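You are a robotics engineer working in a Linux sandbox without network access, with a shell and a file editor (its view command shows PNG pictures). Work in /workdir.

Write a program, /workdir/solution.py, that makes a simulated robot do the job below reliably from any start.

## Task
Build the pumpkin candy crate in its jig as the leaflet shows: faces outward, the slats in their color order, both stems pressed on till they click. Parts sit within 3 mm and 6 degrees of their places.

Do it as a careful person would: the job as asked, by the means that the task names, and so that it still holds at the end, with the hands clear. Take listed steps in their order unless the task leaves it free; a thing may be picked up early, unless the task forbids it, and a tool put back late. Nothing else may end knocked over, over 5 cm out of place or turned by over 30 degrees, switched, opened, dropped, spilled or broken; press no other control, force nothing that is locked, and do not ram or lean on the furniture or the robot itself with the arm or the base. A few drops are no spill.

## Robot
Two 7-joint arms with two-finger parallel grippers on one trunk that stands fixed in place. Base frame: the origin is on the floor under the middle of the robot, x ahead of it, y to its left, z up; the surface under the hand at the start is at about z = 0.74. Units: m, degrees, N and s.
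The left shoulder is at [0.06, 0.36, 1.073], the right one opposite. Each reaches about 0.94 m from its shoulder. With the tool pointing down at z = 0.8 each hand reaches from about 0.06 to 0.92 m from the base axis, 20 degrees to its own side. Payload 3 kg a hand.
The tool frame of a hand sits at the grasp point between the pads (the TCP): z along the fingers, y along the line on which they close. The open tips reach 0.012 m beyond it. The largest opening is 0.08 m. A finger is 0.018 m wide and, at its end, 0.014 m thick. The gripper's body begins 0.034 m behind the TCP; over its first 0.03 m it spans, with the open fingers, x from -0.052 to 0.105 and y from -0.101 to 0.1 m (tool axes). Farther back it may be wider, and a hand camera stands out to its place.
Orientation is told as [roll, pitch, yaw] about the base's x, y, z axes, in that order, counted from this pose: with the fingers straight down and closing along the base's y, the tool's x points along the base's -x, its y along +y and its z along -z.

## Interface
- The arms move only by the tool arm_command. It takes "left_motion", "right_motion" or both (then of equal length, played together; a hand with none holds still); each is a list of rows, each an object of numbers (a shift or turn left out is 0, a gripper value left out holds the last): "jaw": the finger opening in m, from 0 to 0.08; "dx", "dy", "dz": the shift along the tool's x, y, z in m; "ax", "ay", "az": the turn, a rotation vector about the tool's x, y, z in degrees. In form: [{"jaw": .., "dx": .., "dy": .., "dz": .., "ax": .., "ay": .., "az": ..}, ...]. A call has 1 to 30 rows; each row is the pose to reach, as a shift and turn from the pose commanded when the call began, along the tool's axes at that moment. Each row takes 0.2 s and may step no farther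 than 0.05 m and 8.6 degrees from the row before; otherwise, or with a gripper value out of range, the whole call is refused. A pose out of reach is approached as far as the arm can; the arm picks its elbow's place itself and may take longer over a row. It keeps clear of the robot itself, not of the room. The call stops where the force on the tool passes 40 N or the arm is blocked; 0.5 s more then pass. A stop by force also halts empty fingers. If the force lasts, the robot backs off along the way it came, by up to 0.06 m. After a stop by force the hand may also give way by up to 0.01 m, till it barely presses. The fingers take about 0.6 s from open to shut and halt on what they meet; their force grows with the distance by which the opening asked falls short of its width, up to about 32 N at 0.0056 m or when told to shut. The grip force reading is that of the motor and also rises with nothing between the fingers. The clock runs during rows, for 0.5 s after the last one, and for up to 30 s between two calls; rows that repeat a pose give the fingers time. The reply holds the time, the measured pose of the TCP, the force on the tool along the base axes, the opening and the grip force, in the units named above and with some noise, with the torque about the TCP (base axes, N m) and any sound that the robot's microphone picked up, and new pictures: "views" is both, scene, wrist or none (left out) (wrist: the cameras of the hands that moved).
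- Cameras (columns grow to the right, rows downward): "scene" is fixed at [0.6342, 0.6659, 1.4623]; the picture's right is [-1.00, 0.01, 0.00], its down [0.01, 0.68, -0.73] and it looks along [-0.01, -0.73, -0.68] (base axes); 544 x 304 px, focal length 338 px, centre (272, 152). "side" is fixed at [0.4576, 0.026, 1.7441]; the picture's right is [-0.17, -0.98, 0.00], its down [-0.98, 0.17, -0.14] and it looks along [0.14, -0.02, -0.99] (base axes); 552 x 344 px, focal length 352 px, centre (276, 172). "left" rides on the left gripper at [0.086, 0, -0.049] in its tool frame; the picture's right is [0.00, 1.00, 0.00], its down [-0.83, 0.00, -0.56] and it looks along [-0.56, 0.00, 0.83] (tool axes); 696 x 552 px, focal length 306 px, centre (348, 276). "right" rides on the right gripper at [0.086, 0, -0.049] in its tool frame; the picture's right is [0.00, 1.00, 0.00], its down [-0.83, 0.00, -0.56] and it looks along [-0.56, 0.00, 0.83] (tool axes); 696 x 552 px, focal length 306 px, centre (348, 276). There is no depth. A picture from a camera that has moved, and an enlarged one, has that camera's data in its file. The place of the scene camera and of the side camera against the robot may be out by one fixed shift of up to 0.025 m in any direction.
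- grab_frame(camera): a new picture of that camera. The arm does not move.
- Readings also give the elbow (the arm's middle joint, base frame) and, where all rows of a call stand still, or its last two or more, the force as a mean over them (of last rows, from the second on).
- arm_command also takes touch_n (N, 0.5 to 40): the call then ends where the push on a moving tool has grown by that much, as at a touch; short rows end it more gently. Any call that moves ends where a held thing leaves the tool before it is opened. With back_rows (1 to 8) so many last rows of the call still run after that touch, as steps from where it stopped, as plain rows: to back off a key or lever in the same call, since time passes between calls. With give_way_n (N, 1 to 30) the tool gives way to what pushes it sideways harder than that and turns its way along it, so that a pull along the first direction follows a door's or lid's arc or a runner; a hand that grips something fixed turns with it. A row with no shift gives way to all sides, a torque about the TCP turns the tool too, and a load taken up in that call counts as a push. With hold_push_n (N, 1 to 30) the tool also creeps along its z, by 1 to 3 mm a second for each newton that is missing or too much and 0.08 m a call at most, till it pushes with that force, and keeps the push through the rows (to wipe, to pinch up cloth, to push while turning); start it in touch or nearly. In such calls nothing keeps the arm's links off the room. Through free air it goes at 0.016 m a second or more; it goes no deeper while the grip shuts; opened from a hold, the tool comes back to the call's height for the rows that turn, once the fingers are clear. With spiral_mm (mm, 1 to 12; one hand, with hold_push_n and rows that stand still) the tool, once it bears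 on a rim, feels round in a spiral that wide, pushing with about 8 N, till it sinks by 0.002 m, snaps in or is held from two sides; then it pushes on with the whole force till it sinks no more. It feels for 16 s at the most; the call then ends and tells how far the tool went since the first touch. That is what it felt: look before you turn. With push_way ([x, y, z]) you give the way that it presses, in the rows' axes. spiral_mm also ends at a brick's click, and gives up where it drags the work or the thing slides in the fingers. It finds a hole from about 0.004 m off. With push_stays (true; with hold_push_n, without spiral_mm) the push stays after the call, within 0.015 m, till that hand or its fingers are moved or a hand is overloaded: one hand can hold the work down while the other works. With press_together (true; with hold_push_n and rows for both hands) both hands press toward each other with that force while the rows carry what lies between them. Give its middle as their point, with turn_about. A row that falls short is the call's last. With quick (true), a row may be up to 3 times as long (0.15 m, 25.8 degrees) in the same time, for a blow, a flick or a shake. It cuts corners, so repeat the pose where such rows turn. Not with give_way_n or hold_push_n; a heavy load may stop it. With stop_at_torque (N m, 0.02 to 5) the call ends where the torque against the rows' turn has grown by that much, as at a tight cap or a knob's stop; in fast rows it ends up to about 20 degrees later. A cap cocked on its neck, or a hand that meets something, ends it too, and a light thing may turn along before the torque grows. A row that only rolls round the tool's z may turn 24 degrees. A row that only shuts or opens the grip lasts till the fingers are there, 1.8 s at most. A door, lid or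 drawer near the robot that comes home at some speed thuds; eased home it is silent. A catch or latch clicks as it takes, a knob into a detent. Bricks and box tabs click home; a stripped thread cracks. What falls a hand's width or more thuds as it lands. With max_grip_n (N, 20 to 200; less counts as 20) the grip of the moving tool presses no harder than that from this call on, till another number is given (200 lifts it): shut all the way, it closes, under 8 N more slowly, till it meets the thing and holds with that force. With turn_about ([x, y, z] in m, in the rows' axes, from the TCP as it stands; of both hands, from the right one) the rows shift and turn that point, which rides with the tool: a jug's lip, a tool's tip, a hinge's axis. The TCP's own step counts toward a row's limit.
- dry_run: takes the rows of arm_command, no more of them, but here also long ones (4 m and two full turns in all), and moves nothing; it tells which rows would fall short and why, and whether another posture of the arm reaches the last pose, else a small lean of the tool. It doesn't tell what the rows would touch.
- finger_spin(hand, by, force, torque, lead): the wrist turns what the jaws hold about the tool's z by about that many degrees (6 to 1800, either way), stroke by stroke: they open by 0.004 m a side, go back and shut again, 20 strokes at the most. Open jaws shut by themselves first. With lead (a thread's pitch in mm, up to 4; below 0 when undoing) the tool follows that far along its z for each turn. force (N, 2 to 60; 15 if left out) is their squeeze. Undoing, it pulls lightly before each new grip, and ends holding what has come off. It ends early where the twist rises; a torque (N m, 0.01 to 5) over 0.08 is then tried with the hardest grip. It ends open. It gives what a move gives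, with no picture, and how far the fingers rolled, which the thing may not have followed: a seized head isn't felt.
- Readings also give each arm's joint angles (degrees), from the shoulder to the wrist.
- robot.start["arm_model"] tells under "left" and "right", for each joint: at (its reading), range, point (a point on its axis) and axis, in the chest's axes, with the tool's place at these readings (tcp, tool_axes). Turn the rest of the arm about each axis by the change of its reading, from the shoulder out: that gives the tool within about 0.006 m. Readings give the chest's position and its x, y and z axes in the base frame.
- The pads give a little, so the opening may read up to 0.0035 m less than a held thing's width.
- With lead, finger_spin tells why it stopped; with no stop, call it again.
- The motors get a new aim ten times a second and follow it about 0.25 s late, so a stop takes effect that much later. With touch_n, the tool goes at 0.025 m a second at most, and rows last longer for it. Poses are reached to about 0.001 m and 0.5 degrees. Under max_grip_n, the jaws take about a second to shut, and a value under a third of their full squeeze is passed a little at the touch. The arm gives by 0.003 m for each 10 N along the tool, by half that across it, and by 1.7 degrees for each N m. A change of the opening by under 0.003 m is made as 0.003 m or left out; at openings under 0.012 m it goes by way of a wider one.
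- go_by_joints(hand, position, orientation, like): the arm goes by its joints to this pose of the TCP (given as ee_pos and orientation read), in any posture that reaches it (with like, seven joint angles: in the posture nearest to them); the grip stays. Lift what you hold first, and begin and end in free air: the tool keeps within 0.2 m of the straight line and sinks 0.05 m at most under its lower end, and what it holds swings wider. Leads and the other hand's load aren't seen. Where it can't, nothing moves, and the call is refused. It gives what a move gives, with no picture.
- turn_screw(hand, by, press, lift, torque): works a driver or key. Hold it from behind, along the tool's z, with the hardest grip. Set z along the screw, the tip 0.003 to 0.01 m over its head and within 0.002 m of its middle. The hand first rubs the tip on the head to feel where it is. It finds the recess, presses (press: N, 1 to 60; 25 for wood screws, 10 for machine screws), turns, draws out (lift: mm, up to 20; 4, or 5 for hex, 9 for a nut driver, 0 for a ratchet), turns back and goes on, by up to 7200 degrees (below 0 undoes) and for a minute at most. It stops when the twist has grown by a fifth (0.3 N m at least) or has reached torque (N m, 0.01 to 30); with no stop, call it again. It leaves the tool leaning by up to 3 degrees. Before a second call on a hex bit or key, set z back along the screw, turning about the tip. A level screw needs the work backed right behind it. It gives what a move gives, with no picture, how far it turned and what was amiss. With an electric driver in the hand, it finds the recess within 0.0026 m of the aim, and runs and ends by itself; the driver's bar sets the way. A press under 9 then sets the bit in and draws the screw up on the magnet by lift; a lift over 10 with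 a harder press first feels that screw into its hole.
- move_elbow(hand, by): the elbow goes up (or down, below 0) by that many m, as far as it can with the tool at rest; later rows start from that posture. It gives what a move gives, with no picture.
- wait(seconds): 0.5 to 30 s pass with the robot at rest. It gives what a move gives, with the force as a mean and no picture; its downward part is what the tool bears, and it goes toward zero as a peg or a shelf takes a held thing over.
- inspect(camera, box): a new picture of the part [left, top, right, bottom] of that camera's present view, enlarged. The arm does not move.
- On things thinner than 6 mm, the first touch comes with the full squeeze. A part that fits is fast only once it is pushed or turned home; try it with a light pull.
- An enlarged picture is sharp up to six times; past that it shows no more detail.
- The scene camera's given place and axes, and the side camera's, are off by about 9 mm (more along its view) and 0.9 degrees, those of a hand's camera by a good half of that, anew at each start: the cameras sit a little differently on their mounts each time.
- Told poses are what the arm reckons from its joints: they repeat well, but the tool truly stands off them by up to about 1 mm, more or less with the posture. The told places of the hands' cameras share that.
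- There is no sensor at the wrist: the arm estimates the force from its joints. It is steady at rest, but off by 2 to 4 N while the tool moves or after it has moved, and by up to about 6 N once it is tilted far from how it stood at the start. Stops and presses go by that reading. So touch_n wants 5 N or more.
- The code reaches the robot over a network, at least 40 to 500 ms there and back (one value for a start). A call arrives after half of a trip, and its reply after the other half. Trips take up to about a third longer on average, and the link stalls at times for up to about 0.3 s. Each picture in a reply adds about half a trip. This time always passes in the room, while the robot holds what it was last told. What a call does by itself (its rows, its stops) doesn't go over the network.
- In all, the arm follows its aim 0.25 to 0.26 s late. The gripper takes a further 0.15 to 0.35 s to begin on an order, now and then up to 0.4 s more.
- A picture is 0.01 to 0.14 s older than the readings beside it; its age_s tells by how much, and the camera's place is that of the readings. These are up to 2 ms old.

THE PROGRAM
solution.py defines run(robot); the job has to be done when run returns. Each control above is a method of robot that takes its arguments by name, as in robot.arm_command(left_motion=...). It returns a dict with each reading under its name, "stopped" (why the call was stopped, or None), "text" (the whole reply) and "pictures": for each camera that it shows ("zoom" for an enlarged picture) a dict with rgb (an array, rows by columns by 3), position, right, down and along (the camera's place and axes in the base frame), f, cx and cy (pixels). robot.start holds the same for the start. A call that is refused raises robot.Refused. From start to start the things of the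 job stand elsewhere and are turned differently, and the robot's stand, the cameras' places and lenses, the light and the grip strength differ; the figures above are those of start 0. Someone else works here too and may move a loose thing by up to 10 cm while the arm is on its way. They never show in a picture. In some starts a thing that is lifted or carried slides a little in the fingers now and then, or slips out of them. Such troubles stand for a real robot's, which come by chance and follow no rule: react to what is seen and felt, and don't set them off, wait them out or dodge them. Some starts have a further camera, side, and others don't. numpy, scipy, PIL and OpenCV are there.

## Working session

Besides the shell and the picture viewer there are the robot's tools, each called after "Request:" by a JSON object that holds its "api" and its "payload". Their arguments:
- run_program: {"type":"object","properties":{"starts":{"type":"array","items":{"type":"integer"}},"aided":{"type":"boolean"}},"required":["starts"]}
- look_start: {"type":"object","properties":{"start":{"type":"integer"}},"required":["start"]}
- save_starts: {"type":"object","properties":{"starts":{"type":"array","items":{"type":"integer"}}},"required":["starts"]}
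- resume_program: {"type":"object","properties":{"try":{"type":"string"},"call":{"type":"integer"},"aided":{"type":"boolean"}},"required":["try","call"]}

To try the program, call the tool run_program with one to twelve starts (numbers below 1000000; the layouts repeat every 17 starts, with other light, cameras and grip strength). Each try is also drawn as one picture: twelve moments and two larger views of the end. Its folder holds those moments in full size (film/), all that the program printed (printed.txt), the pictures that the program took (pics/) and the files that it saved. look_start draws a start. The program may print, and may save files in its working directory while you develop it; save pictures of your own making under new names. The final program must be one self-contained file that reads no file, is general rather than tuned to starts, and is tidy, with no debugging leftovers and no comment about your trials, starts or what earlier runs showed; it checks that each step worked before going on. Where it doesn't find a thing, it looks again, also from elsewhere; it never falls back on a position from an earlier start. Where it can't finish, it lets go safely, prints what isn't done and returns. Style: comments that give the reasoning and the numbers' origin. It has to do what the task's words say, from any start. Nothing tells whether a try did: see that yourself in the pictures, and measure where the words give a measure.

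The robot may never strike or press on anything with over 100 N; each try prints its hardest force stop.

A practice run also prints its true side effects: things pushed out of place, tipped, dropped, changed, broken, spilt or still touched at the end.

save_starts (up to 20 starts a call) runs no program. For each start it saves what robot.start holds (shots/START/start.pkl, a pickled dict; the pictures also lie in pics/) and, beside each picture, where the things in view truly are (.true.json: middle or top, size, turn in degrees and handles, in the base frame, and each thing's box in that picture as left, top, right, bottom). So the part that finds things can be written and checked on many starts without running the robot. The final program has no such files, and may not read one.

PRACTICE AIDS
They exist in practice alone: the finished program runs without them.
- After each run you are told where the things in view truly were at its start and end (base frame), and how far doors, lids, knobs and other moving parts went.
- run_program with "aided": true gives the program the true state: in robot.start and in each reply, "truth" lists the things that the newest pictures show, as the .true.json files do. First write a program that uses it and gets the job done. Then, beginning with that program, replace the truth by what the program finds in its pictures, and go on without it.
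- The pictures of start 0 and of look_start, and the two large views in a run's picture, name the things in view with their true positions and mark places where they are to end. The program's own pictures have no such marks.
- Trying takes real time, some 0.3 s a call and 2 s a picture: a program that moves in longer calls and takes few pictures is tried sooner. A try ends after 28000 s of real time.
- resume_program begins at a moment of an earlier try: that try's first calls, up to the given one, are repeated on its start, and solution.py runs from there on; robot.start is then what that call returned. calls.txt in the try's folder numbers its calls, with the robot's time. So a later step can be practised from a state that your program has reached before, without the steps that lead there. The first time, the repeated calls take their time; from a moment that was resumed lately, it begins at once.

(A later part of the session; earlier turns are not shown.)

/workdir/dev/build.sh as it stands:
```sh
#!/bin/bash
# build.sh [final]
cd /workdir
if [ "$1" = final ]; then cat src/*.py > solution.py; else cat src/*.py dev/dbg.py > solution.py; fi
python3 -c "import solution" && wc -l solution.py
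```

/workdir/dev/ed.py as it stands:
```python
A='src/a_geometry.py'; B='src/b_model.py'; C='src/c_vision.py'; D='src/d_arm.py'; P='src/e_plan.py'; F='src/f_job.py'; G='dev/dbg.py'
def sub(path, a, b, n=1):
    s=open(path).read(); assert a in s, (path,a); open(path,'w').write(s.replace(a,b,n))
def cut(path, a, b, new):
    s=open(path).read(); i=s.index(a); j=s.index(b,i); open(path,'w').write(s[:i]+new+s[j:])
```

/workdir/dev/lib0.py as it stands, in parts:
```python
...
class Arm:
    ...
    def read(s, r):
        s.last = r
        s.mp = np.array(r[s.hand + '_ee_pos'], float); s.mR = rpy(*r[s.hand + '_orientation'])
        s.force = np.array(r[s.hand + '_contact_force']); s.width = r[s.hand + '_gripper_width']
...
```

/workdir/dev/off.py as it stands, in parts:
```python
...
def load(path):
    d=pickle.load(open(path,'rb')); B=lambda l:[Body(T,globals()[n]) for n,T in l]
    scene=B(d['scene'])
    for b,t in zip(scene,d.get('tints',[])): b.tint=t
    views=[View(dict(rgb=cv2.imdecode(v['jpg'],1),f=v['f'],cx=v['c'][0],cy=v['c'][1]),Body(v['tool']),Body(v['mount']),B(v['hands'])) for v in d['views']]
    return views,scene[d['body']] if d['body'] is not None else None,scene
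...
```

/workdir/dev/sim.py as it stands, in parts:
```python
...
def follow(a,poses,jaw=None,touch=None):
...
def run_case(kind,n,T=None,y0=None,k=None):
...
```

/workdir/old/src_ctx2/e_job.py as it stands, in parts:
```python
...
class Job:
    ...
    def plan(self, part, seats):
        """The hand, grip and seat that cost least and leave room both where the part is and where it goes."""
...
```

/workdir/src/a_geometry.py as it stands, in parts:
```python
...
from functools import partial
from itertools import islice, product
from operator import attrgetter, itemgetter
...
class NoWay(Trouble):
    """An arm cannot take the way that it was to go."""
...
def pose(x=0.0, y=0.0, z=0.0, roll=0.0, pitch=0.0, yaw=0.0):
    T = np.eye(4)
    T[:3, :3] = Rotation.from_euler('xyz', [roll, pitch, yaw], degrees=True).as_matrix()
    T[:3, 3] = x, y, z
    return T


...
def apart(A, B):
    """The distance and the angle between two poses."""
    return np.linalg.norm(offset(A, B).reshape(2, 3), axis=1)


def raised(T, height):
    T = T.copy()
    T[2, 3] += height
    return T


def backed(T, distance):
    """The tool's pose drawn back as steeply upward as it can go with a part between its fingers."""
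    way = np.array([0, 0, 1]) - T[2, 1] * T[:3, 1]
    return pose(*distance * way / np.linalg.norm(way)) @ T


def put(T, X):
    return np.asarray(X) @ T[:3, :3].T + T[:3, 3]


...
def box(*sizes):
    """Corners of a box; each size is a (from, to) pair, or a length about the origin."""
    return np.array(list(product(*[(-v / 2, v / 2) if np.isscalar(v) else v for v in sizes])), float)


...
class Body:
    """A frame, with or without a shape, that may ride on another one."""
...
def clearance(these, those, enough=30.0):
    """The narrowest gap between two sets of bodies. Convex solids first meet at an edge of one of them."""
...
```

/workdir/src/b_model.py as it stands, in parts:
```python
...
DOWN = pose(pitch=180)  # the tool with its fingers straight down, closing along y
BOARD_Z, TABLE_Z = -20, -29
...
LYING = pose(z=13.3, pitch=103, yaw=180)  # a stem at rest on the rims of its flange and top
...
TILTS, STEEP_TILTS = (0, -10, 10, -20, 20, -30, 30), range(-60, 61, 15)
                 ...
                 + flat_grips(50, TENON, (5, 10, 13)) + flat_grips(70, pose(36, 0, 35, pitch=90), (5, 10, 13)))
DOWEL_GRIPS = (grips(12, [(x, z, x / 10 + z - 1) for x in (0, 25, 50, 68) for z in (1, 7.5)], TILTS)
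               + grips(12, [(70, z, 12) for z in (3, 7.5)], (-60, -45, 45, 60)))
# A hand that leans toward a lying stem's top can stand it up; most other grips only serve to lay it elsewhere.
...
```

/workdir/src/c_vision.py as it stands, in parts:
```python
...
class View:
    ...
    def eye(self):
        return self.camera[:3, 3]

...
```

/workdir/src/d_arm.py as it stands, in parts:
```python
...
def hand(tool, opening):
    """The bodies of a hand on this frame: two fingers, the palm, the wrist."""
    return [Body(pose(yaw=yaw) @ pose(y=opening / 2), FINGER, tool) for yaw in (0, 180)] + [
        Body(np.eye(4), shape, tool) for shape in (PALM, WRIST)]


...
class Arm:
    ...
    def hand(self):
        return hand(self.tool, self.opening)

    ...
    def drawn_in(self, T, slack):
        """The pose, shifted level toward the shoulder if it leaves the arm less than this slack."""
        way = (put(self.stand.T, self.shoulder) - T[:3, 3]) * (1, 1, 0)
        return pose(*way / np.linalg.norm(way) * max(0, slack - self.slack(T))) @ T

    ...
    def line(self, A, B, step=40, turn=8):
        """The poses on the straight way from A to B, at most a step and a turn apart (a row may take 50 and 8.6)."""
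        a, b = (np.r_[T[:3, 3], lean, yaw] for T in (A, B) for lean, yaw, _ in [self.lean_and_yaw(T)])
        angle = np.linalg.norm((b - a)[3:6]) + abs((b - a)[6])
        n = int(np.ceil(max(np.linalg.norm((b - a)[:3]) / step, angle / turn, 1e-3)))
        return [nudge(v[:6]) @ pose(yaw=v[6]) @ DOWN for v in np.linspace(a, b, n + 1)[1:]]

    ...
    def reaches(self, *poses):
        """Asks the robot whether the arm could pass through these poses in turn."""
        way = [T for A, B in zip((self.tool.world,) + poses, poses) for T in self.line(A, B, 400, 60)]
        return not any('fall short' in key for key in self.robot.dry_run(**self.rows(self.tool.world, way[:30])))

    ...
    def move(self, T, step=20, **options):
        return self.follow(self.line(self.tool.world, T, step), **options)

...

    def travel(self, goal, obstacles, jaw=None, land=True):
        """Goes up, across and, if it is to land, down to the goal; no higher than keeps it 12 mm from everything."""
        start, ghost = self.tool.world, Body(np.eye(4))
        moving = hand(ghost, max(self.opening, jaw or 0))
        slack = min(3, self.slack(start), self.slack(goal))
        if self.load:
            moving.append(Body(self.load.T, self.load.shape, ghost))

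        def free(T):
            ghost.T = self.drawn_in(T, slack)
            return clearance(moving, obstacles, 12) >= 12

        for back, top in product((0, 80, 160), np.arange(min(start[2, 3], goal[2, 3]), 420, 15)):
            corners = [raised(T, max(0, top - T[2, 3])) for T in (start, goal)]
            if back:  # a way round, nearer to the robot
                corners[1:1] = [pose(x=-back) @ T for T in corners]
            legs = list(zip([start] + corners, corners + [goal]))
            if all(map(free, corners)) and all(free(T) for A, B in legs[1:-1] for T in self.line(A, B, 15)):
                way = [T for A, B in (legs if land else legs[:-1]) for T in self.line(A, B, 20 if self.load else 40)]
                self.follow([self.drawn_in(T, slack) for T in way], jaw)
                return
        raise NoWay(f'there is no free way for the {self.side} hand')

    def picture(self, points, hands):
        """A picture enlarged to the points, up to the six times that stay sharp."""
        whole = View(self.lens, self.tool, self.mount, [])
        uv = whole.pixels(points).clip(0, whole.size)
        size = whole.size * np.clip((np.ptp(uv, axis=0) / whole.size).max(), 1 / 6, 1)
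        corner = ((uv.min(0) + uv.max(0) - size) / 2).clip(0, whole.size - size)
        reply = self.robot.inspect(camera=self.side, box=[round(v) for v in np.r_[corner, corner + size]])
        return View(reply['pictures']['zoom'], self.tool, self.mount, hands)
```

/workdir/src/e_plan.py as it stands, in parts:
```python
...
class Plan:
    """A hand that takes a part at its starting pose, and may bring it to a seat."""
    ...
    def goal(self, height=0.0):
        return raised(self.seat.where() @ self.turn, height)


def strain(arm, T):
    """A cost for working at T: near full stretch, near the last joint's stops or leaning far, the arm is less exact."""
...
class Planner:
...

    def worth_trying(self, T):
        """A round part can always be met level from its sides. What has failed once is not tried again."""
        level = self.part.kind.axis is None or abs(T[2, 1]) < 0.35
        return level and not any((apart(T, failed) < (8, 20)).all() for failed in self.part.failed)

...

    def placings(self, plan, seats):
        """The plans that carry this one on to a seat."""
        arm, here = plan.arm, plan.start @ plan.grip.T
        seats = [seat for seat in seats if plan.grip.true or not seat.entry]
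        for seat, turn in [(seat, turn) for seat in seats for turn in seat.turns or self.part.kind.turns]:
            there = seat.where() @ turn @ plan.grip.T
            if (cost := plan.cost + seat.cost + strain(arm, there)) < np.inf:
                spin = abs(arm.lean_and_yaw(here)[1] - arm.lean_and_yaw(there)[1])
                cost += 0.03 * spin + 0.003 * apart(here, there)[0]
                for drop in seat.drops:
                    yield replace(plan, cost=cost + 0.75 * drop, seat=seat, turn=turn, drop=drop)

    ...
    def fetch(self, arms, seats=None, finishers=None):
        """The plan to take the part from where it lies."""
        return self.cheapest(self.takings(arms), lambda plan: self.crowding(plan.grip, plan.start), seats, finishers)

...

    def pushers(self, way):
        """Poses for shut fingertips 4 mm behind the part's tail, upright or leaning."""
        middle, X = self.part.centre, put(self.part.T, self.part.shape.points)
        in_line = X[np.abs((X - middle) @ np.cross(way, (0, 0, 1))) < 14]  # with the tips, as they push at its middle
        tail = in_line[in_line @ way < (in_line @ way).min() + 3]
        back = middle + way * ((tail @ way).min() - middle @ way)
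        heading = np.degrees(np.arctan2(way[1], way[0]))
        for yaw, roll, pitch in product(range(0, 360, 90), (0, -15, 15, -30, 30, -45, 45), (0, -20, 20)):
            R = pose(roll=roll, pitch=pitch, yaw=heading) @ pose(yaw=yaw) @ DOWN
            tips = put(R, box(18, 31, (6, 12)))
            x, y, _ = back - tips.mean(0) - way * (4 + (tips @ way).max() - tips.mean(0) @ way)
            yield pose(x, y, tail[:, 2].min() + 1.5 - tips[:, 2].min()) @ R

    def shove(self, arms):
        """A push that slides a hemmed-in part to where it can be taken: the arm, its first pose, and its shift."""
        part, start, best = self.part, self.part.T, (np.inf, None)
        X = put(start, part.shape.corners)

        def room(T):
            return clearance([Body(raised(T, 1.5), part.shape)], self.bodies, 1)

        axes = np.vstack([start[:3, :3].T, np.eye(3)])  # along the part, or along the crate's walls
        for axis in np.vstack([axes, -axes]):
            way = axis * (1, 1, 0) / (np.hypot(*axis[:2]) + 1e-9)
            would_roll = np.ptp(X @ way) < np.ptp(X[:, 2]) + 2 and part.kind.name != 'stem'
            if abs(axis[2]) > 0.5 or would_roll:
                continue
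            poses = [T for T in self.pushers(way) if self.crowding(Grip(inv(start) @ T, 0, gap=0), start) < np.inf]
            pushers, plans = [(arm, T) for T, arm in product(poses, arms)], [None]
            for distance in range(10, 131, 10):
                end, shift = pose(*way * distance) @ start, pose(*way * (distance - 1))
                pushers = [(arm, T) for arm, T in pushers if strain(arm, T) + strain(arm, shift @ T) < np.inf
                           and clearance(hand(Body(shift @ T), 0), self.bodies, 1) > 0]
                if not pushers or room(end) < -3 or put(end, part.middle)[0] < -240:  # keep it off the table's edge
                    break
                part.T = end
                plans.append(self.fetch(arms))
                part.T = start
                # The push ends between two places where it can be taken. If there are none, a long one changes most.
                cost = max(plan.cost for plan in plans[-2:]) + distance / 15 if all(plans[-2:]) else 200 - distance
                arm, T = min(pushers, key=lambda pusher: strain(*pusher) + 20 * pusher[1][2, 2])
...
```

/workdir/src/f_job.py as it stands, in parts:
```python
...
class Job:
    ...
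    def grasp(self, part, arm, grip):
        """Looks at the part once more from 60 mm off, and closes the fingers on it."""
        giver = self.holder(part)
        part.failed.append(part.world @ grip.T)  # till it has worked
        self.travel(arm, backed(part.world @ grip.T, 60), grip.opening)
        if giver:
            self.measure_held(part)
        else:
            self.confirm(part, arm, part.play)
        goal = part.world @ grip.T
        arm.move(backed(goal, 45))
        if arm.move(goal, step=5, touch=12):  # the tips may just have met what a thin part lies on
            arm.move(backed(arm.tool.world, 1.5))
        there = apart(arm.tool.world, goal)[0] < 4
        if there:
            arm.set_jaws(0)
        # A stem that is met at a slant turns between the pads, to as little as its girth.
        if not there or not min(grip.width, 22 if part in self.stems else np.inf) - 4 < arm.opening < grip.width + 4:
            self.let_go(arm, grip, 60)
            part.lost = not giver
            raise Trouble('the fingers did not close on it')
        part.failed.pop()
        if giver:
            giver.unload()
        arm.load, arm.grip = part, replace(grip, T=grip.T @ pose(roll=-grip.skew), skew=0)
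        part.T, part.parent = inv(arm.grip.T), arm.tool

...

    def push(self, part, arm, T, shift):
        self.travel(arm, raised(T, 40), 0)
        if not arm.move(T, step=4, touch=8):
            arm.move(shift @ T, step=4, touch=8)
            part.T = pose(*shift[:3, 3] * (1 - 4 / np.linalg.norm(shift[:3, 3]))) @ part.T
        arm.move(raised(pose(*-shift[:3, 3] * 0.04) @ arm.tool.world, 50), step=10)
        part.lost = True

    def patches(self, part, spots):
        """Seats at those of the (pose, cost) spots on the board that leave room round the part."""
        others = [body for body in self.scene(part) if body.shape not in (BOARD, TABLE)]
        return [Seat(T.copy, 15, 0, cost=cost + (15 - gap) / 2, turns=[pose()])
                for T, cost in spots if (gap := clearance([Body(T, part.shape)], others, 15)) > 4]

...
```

```bash
cd /workdir && python3 - <<'EOF'
exec(open('dev/ed.py').read())
cut(D,"    def travel(self, goal, obstacles","    def picture(",'''    def travel(self, goal, obstacles, jaw=None, land=True):
        """Goes up, across and, if it is to land, down to the goal; no higher than keeps it 12 mm from everything."""
        start, ghost = self.tool.world, Body(np.eye(4))
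        moving = hand(ghost, self.opening) + ([] if jaw is None else hand(ghost, jaw)[:2])
        slack = min(3, self.slack(start), self.slack(goal))
        if self.load:
            moving.append(Body(self.load.T, self.load.shape, ghost))

        def free(T, gap=12):
            ghost.T = self.drawn_in(T, slack)
            return clearance(moving, obstacles, gap) >= gap

        def tight(leg):
            return not all(free(T, 5) for T in self.line(*leg, 10))

        for back, top in product((0, 80, 160), np.arange(min(start[2, 3], goal[2, 3]), 420, 15)):
            corners = [raised(T, max(0, top - T[2, 3])) for T in (start, goal)]
            if back:  # a way round, nearer to the robot
                corners[1:1] = [pose(x=-back) @ T for T in corners]
            legs = list(zip([start] + corners, corners + [goal]))
            if all(map(free, corners)) and all(free(T) for A, B in legs[1:-1] for T in self.line(A, B, 15)):
                break
        else:
            raise NoWay(f'there is no free way for the {self.side} hand')
        # Where the way up or down is tight it is felt out. Each corner is repeated, or the arm would cut it.
        for careful, stretch in groupby(legs if land else legs[:-1], tight):
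            way = [T for A, B in stretch for T in self.line(A, B, 20 if self.load else 40) + [B]]
            if self.follow([self.drawn_in(T, slack) for T in way], jaw, touch=15 if careful else None):
                raise NoWay(f'the {self.side} hand has met something')

    def feel_down(self, goal):
        """Lowers the fingers to the goal beside a part. Tells whether they got there."""
        if self.move(goal, step=5, touch=12):  # the tips may just have met what a thin part lies on
            self.move(backed(self.tool.world, 1.5))
        return apart(self.tool.world, goal)[0] < 4

''')
sub(A,"import islice, product","import groupby, islice, product")
cut(F,"        if arm.move(goal, step=5, touch=12):","        if there:","        there = arm.feel_down(goal)\n")
cut(F,"    def push(self, part, arm, T, shift):","    def patches(",'''    def push(self, part, arm, T, shift):
        part.failed.append(T)  # till it has worked
        self.travel(arm, backed(T, 40), 0)
        there = arm.feel_down(T)
        begun = arm.tool.world
        if there and not arm.move(shift @ begun, step=4, touch=12):
            part.failed.pop()
        way = shift[:3, 3] / np.linalg.norm(shift[:3, 3])
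        gone = max(0, (arm.tool.world - begun)[:3, 3] @ way - 4)
        part.T, part.lost = pose(*gone * way) @ part.T, True
        arm.move(backed(pose(*-2 * way) @ arm.tool.world, 50), step=5, touch=15)

''')
sub(B,'''DOWEL_GRIPS = (grips(12, [(x, z, x / 10 + z - 1) for x in (0, 25, 50, 68) for z in (1, 7.5)], TILTS)
               + grips(12, [(70, z, 12) for z in (3, 7.5)], (-60, -45, 45, 60)))''',
'''# Beside the crate the palm has room only past its ends, so a dowel that lies there is taken by its tip.
DOWEL_GRIPS = (grips(12, [(x, z, x / 10 + z - 1) for x in (0, 25, 50, 62, 68, 74) for z in (1, 7.5)], TILTS)
               + grips(12, [(x, z, x / 10 + z) for x in (62, 68, 74) for z in (3, 7.5)], (-60, -45, -38, 38, 45, 60)))''')
cut(P,"    def worth_trying(self, T):","    def placings(",'''    def untried(self, T):
        """What has failed once is not tried again."""
        return not any((apart(T, failed) < (8, 20)).all() for failed in self.part.failed)

    def gap(self, T, opening, *more):
        """The narrowest gap, up to 5 mm, round a hand on its way to or from T."""
        gap = 5
        for distance in (0, 15, 35, 60, 90):
            if gap > 0:
                gap = clearance(hand(Body(backed(T, distance)), opening), [*self.bodies, *more], gap)
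        return gap

    def crowding(self, grip, T):
        """A cost for the lack of room for a hand that takes or leaves the part at T."""
        shut_fingers = hand(Body(T @ grip.T), grip.width)[:2]
        if clearance(shut_fingers, self.bodies, 1) < 0:
            return np.inf
        gap = self.gap(T @ grip.T, grip.opening, Body(T, self.part.shape))
        return 1.5 * (5 - gap) if gap > 0 else np.inf

    def takings(self, arms):
        """The plans that only take the part from where it is. A round one can always be met level from its sides."""
        start, is_round = self.part.world, self.part.kind.axis is not None
        grips = [grip for grip in self.grips if self.untried(T := start @ grip.T) and (abs(T[2, 1]) < 0.35 or not is_round)]
        return [Plan(arm, grip, start, cost) for arm, grip in product(arms, grips)
                if (cost := grip.cost + strain(arm, start @ grip.T)) < np.inf]

''')
s=open(P).read(); s=s[:s.index("    def pushers(self, way):")]+'''    def pushers(self, way):
        """Poses for shut fingertips 4 mm behind the part's tail: upright or leaning, in line with it or a little aside."""
        middle, X, across = self.part.centre, put(self.part.T, self.part.shape.points), np.cross(way, (0, 0, 1))
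        in_line = X[np.abs((X - middle) @ across) < 14]  # with the tips, as they push at its middle
        tail = in_line[in_line @ way < (in_line @ way).min() + 3]
        back = middle + way * ((tail @ way).min() - middle @ way) + across * ((tail - middle) @ across).mean()
        heading = np.degrees(np.arctan2(way[1], way[0]))
        for yaw, roll, pitch, aside in product(range(0, 360, 90), TILTS + (-45, 45), (0, -20, 20), (0, -6, 6)):
            R = pose(roll=roll, pitch=pitch, yaw=heading) @ pose(yaw=yaw) @ DOWN
            tips = put(R, box(18, 31, (6, 12)))
            x, y, _ = back + aside * across - tips.mean(0) - way * (4 + (tips @ way).max() - tips.mean(0) @ way)
            yield pose(x, y, tail[:, 2].min() + 2.5 - tips[:, 2].min()) @ R

    def sliding_ways(self):
        """The level ways, along the part or along the crate's walls, in which it would slide and not roll."""
        part, ways = self.part, []
        X, axes = put(part.T, part.shape.corners), np.vstack([part.T[:3, :3].T, np.eye(3)])
        for axis in np.vstack([axes, -axes]):
            way = axis * (1, 1, 0) / (np.hypot(*axis[:2]) + 1e-9)
            rolls = abs(way @ axes[0]) < 0.85 if part.kind.name == 'dowel' else np.ptp(X @ way) < np.ptp(X[:, 2]) + 2
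            if abs(axis[2]) < 0.5 and (part.kind.name == 'stem' or not rolls) and all(way @ w < 0.999 for w in ways):
                ways.append(way)
        return ways

    def shove(self, arms):
        """A push that slides a hemmed-in part to where it can be taken: the arm, its first pose, and its shift."""
        part, start, best = self.part, self.part.T, (np.inf, None)
        for way in self.sliding_ways():
            pushers = [(T, self.gap(T, 0, part)) for T in self.pushers(way) if self.untried(T)]
            plans = [None]
            for distance in range(10, 131, 10):
                end, shift = pose(*way * distance) @ start, pose(*way * (distance - 1))
                pushers = [(T, clearance(hand(Body(shift @ T), 0), self.bodies, gap)) for T, gap in pushers if gap > 1.5]
                # The best pusher stands upright and has room, all the way and as it is drawn out again.
                ranked = sorted(((strain(arm, T) + strain(arm, shift @ T) + 20 * T[2, 2] - 2 * gap, arm, T)
                                 for (T, gap), arm in product(pushers, arms) if gap > 1.5), key=itemgetter(0))
                blocked = clearance([Body(raised(end, 1.5), part.shape)], self.bodies, 1) < -3
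                if not ranked or blocked or put(end, part.middle)[0] < -240:  # keep it off the table's edge
                    break
                part.T = end
                plans.append(self.fetch(arms))
                part.T = start
                # The push ends between two places where it can be taken. If there are none, a long one changes most.
                cost = max(plan.cost for plan in plans[-2:]) + distance / 15 if all(plans[-2:]) else 200 - distance
                for effort, arm, T in ranked if cost < best[0] else []:
                    if effort < np.inf and self.gap(shift @ T, 0) > 1.5 and arm.reaches(T, shift @ T):
                        best = cost, (arm, T, shift)
                        break
        return best[1]


'''
open(P,'w').write(s)
EOF
dev/build.sh; cat > dev/lane.py <<'EOF'
# dowel / slat lying in the lane before the crate: python3 dev/lane.py kind half
import sys; kind,half=sys.argv[1],int(sys.argv[2]); sys.argv=sys.argv[:1]
exec(open('/workdir/dev/sim.py').read())
_stage=stage
def stage(y0,k):
    j,p,s=_stage(y0,k)
    if CONF==1: j.stems[1].T=pose(-112,-80,BOARD_Z)@pose(10)@LYING
    return j,p,s
CONF=0
cases=[(x,y,yaw) for x in ((-133,-125,-110,-95,-83) if kind=='dowel' else (-126,-110,-90)) for y,yaw in ((0,90),(20,90),(-75,90))]
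for n,(x,y,yaw) in enumerate(cases):
    if n%2==half: run_case(kind,n,pose(x,y,-14,yaw=yaw) if kind=='dowel' else pose(x,y,-17,90,0,yaw),(60,10,-40,-90)[n%4],10 if kind=='dowel' else 6)
EOF
timeout 550 python3 dev/lane.py dowel 0 > /tmp/a.txt 2>&1 & timeout 550 python3 dev/lane.py dowel 1 > /tmp/b.txt 2>&1; wait; cut -c1-170 /tmp/a.txt /tmp/b.txt
```

```text
1906 solution.py
FAIL dowel 0 y0=60 k=10 [-133, 0, -14, 0, 0, 90] 128s push19 push29 push29 push29 push29 push29 push29 push29 push29 push29 push29 push29 push29
ok   dowel 2 y0=-40 k=10 [-133, -75, -14, 0, 0, 90] 5s pickr12 hand12 ins
ok   dowel 4 y0=60 k=10 [-125, 20, -14, 0, 0, 90] 23s push69 pickl12 ins
ok   dowel 6 y0=-40 k=10 [-110, 0, -14, 0, 0, 90] 24s push79 pickl12 ins
ok   dowel 8 y0=60 k=10 [-110, -75, -14, 0, 0, 90] 2s pickl12 ins
ok   dowel 10 y0=-40 k=10 [-95, 20, -14, 0, 0, 90] 20s push59 pickl12 ins
FAIL dowel 12 y0=60 k=10 [-83, 0, -14, 0, 0, 90] 102s push9 push9 push9 push9 push9 push9 push9 push9 push9 push9 push9 push9 push9
ok   dowel 14 y0=-40 k=10 [-83, -75, -14, 0, 0, 90] 1s pickr12 ins
FAIL dowel 1 y0=10 k=10 [-133, 20, -14, 0, 0, 90] 132s push39 push39 push39 push39 push39 push39 push39 push39 push39 push39 push39 push39 push39
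ok   dowel 3 y0=-90 k=10 [-125, 0, -14, 0, 0, 90] 23s push89 pickr12 ins
ok   dowel 5 y0=10 k=10 [-125, -75, -14, 0, 0, 90] 5s pickr12 hand12 ins
ok   dowel 7 y0=-90 k=10 [-110, 20, -14, 0, 0, 90] 25s push59 pickr12 ins
ok   dowel 9 y0=10 k=10 [-95, 0, -14, 0, 0, 90] 19s push79 pickl12 ins
ok   dowel 11 y0=-90 k=10 [-95, -75, -14, 0, 0, 90] 2s pickr12 ins
ok   dowel 13 y0=10 k=10 [-83, 20, -14, 0, 0, 90] 15s push69 pickl12 ins
```

```bash
cd /workdir && ls && wc -l src/*.py && awk 'length>120 {print FILENAME": "FNR": "length}' src/*.py
```

```text
dev
old
pics
runs
shots
solution.py
src
start0
  202 src/a_geometry.py
  214 src/b_model.py
  258 src/c_vision.py
  181 src/d_arm.py
  231 src/e_plan.py
  664 src/f_job.py
 1750 total
src/e_plan.py: 109: 124
src/e_plan.py: 182: 123
src/e_plan.py: 213: 121
```

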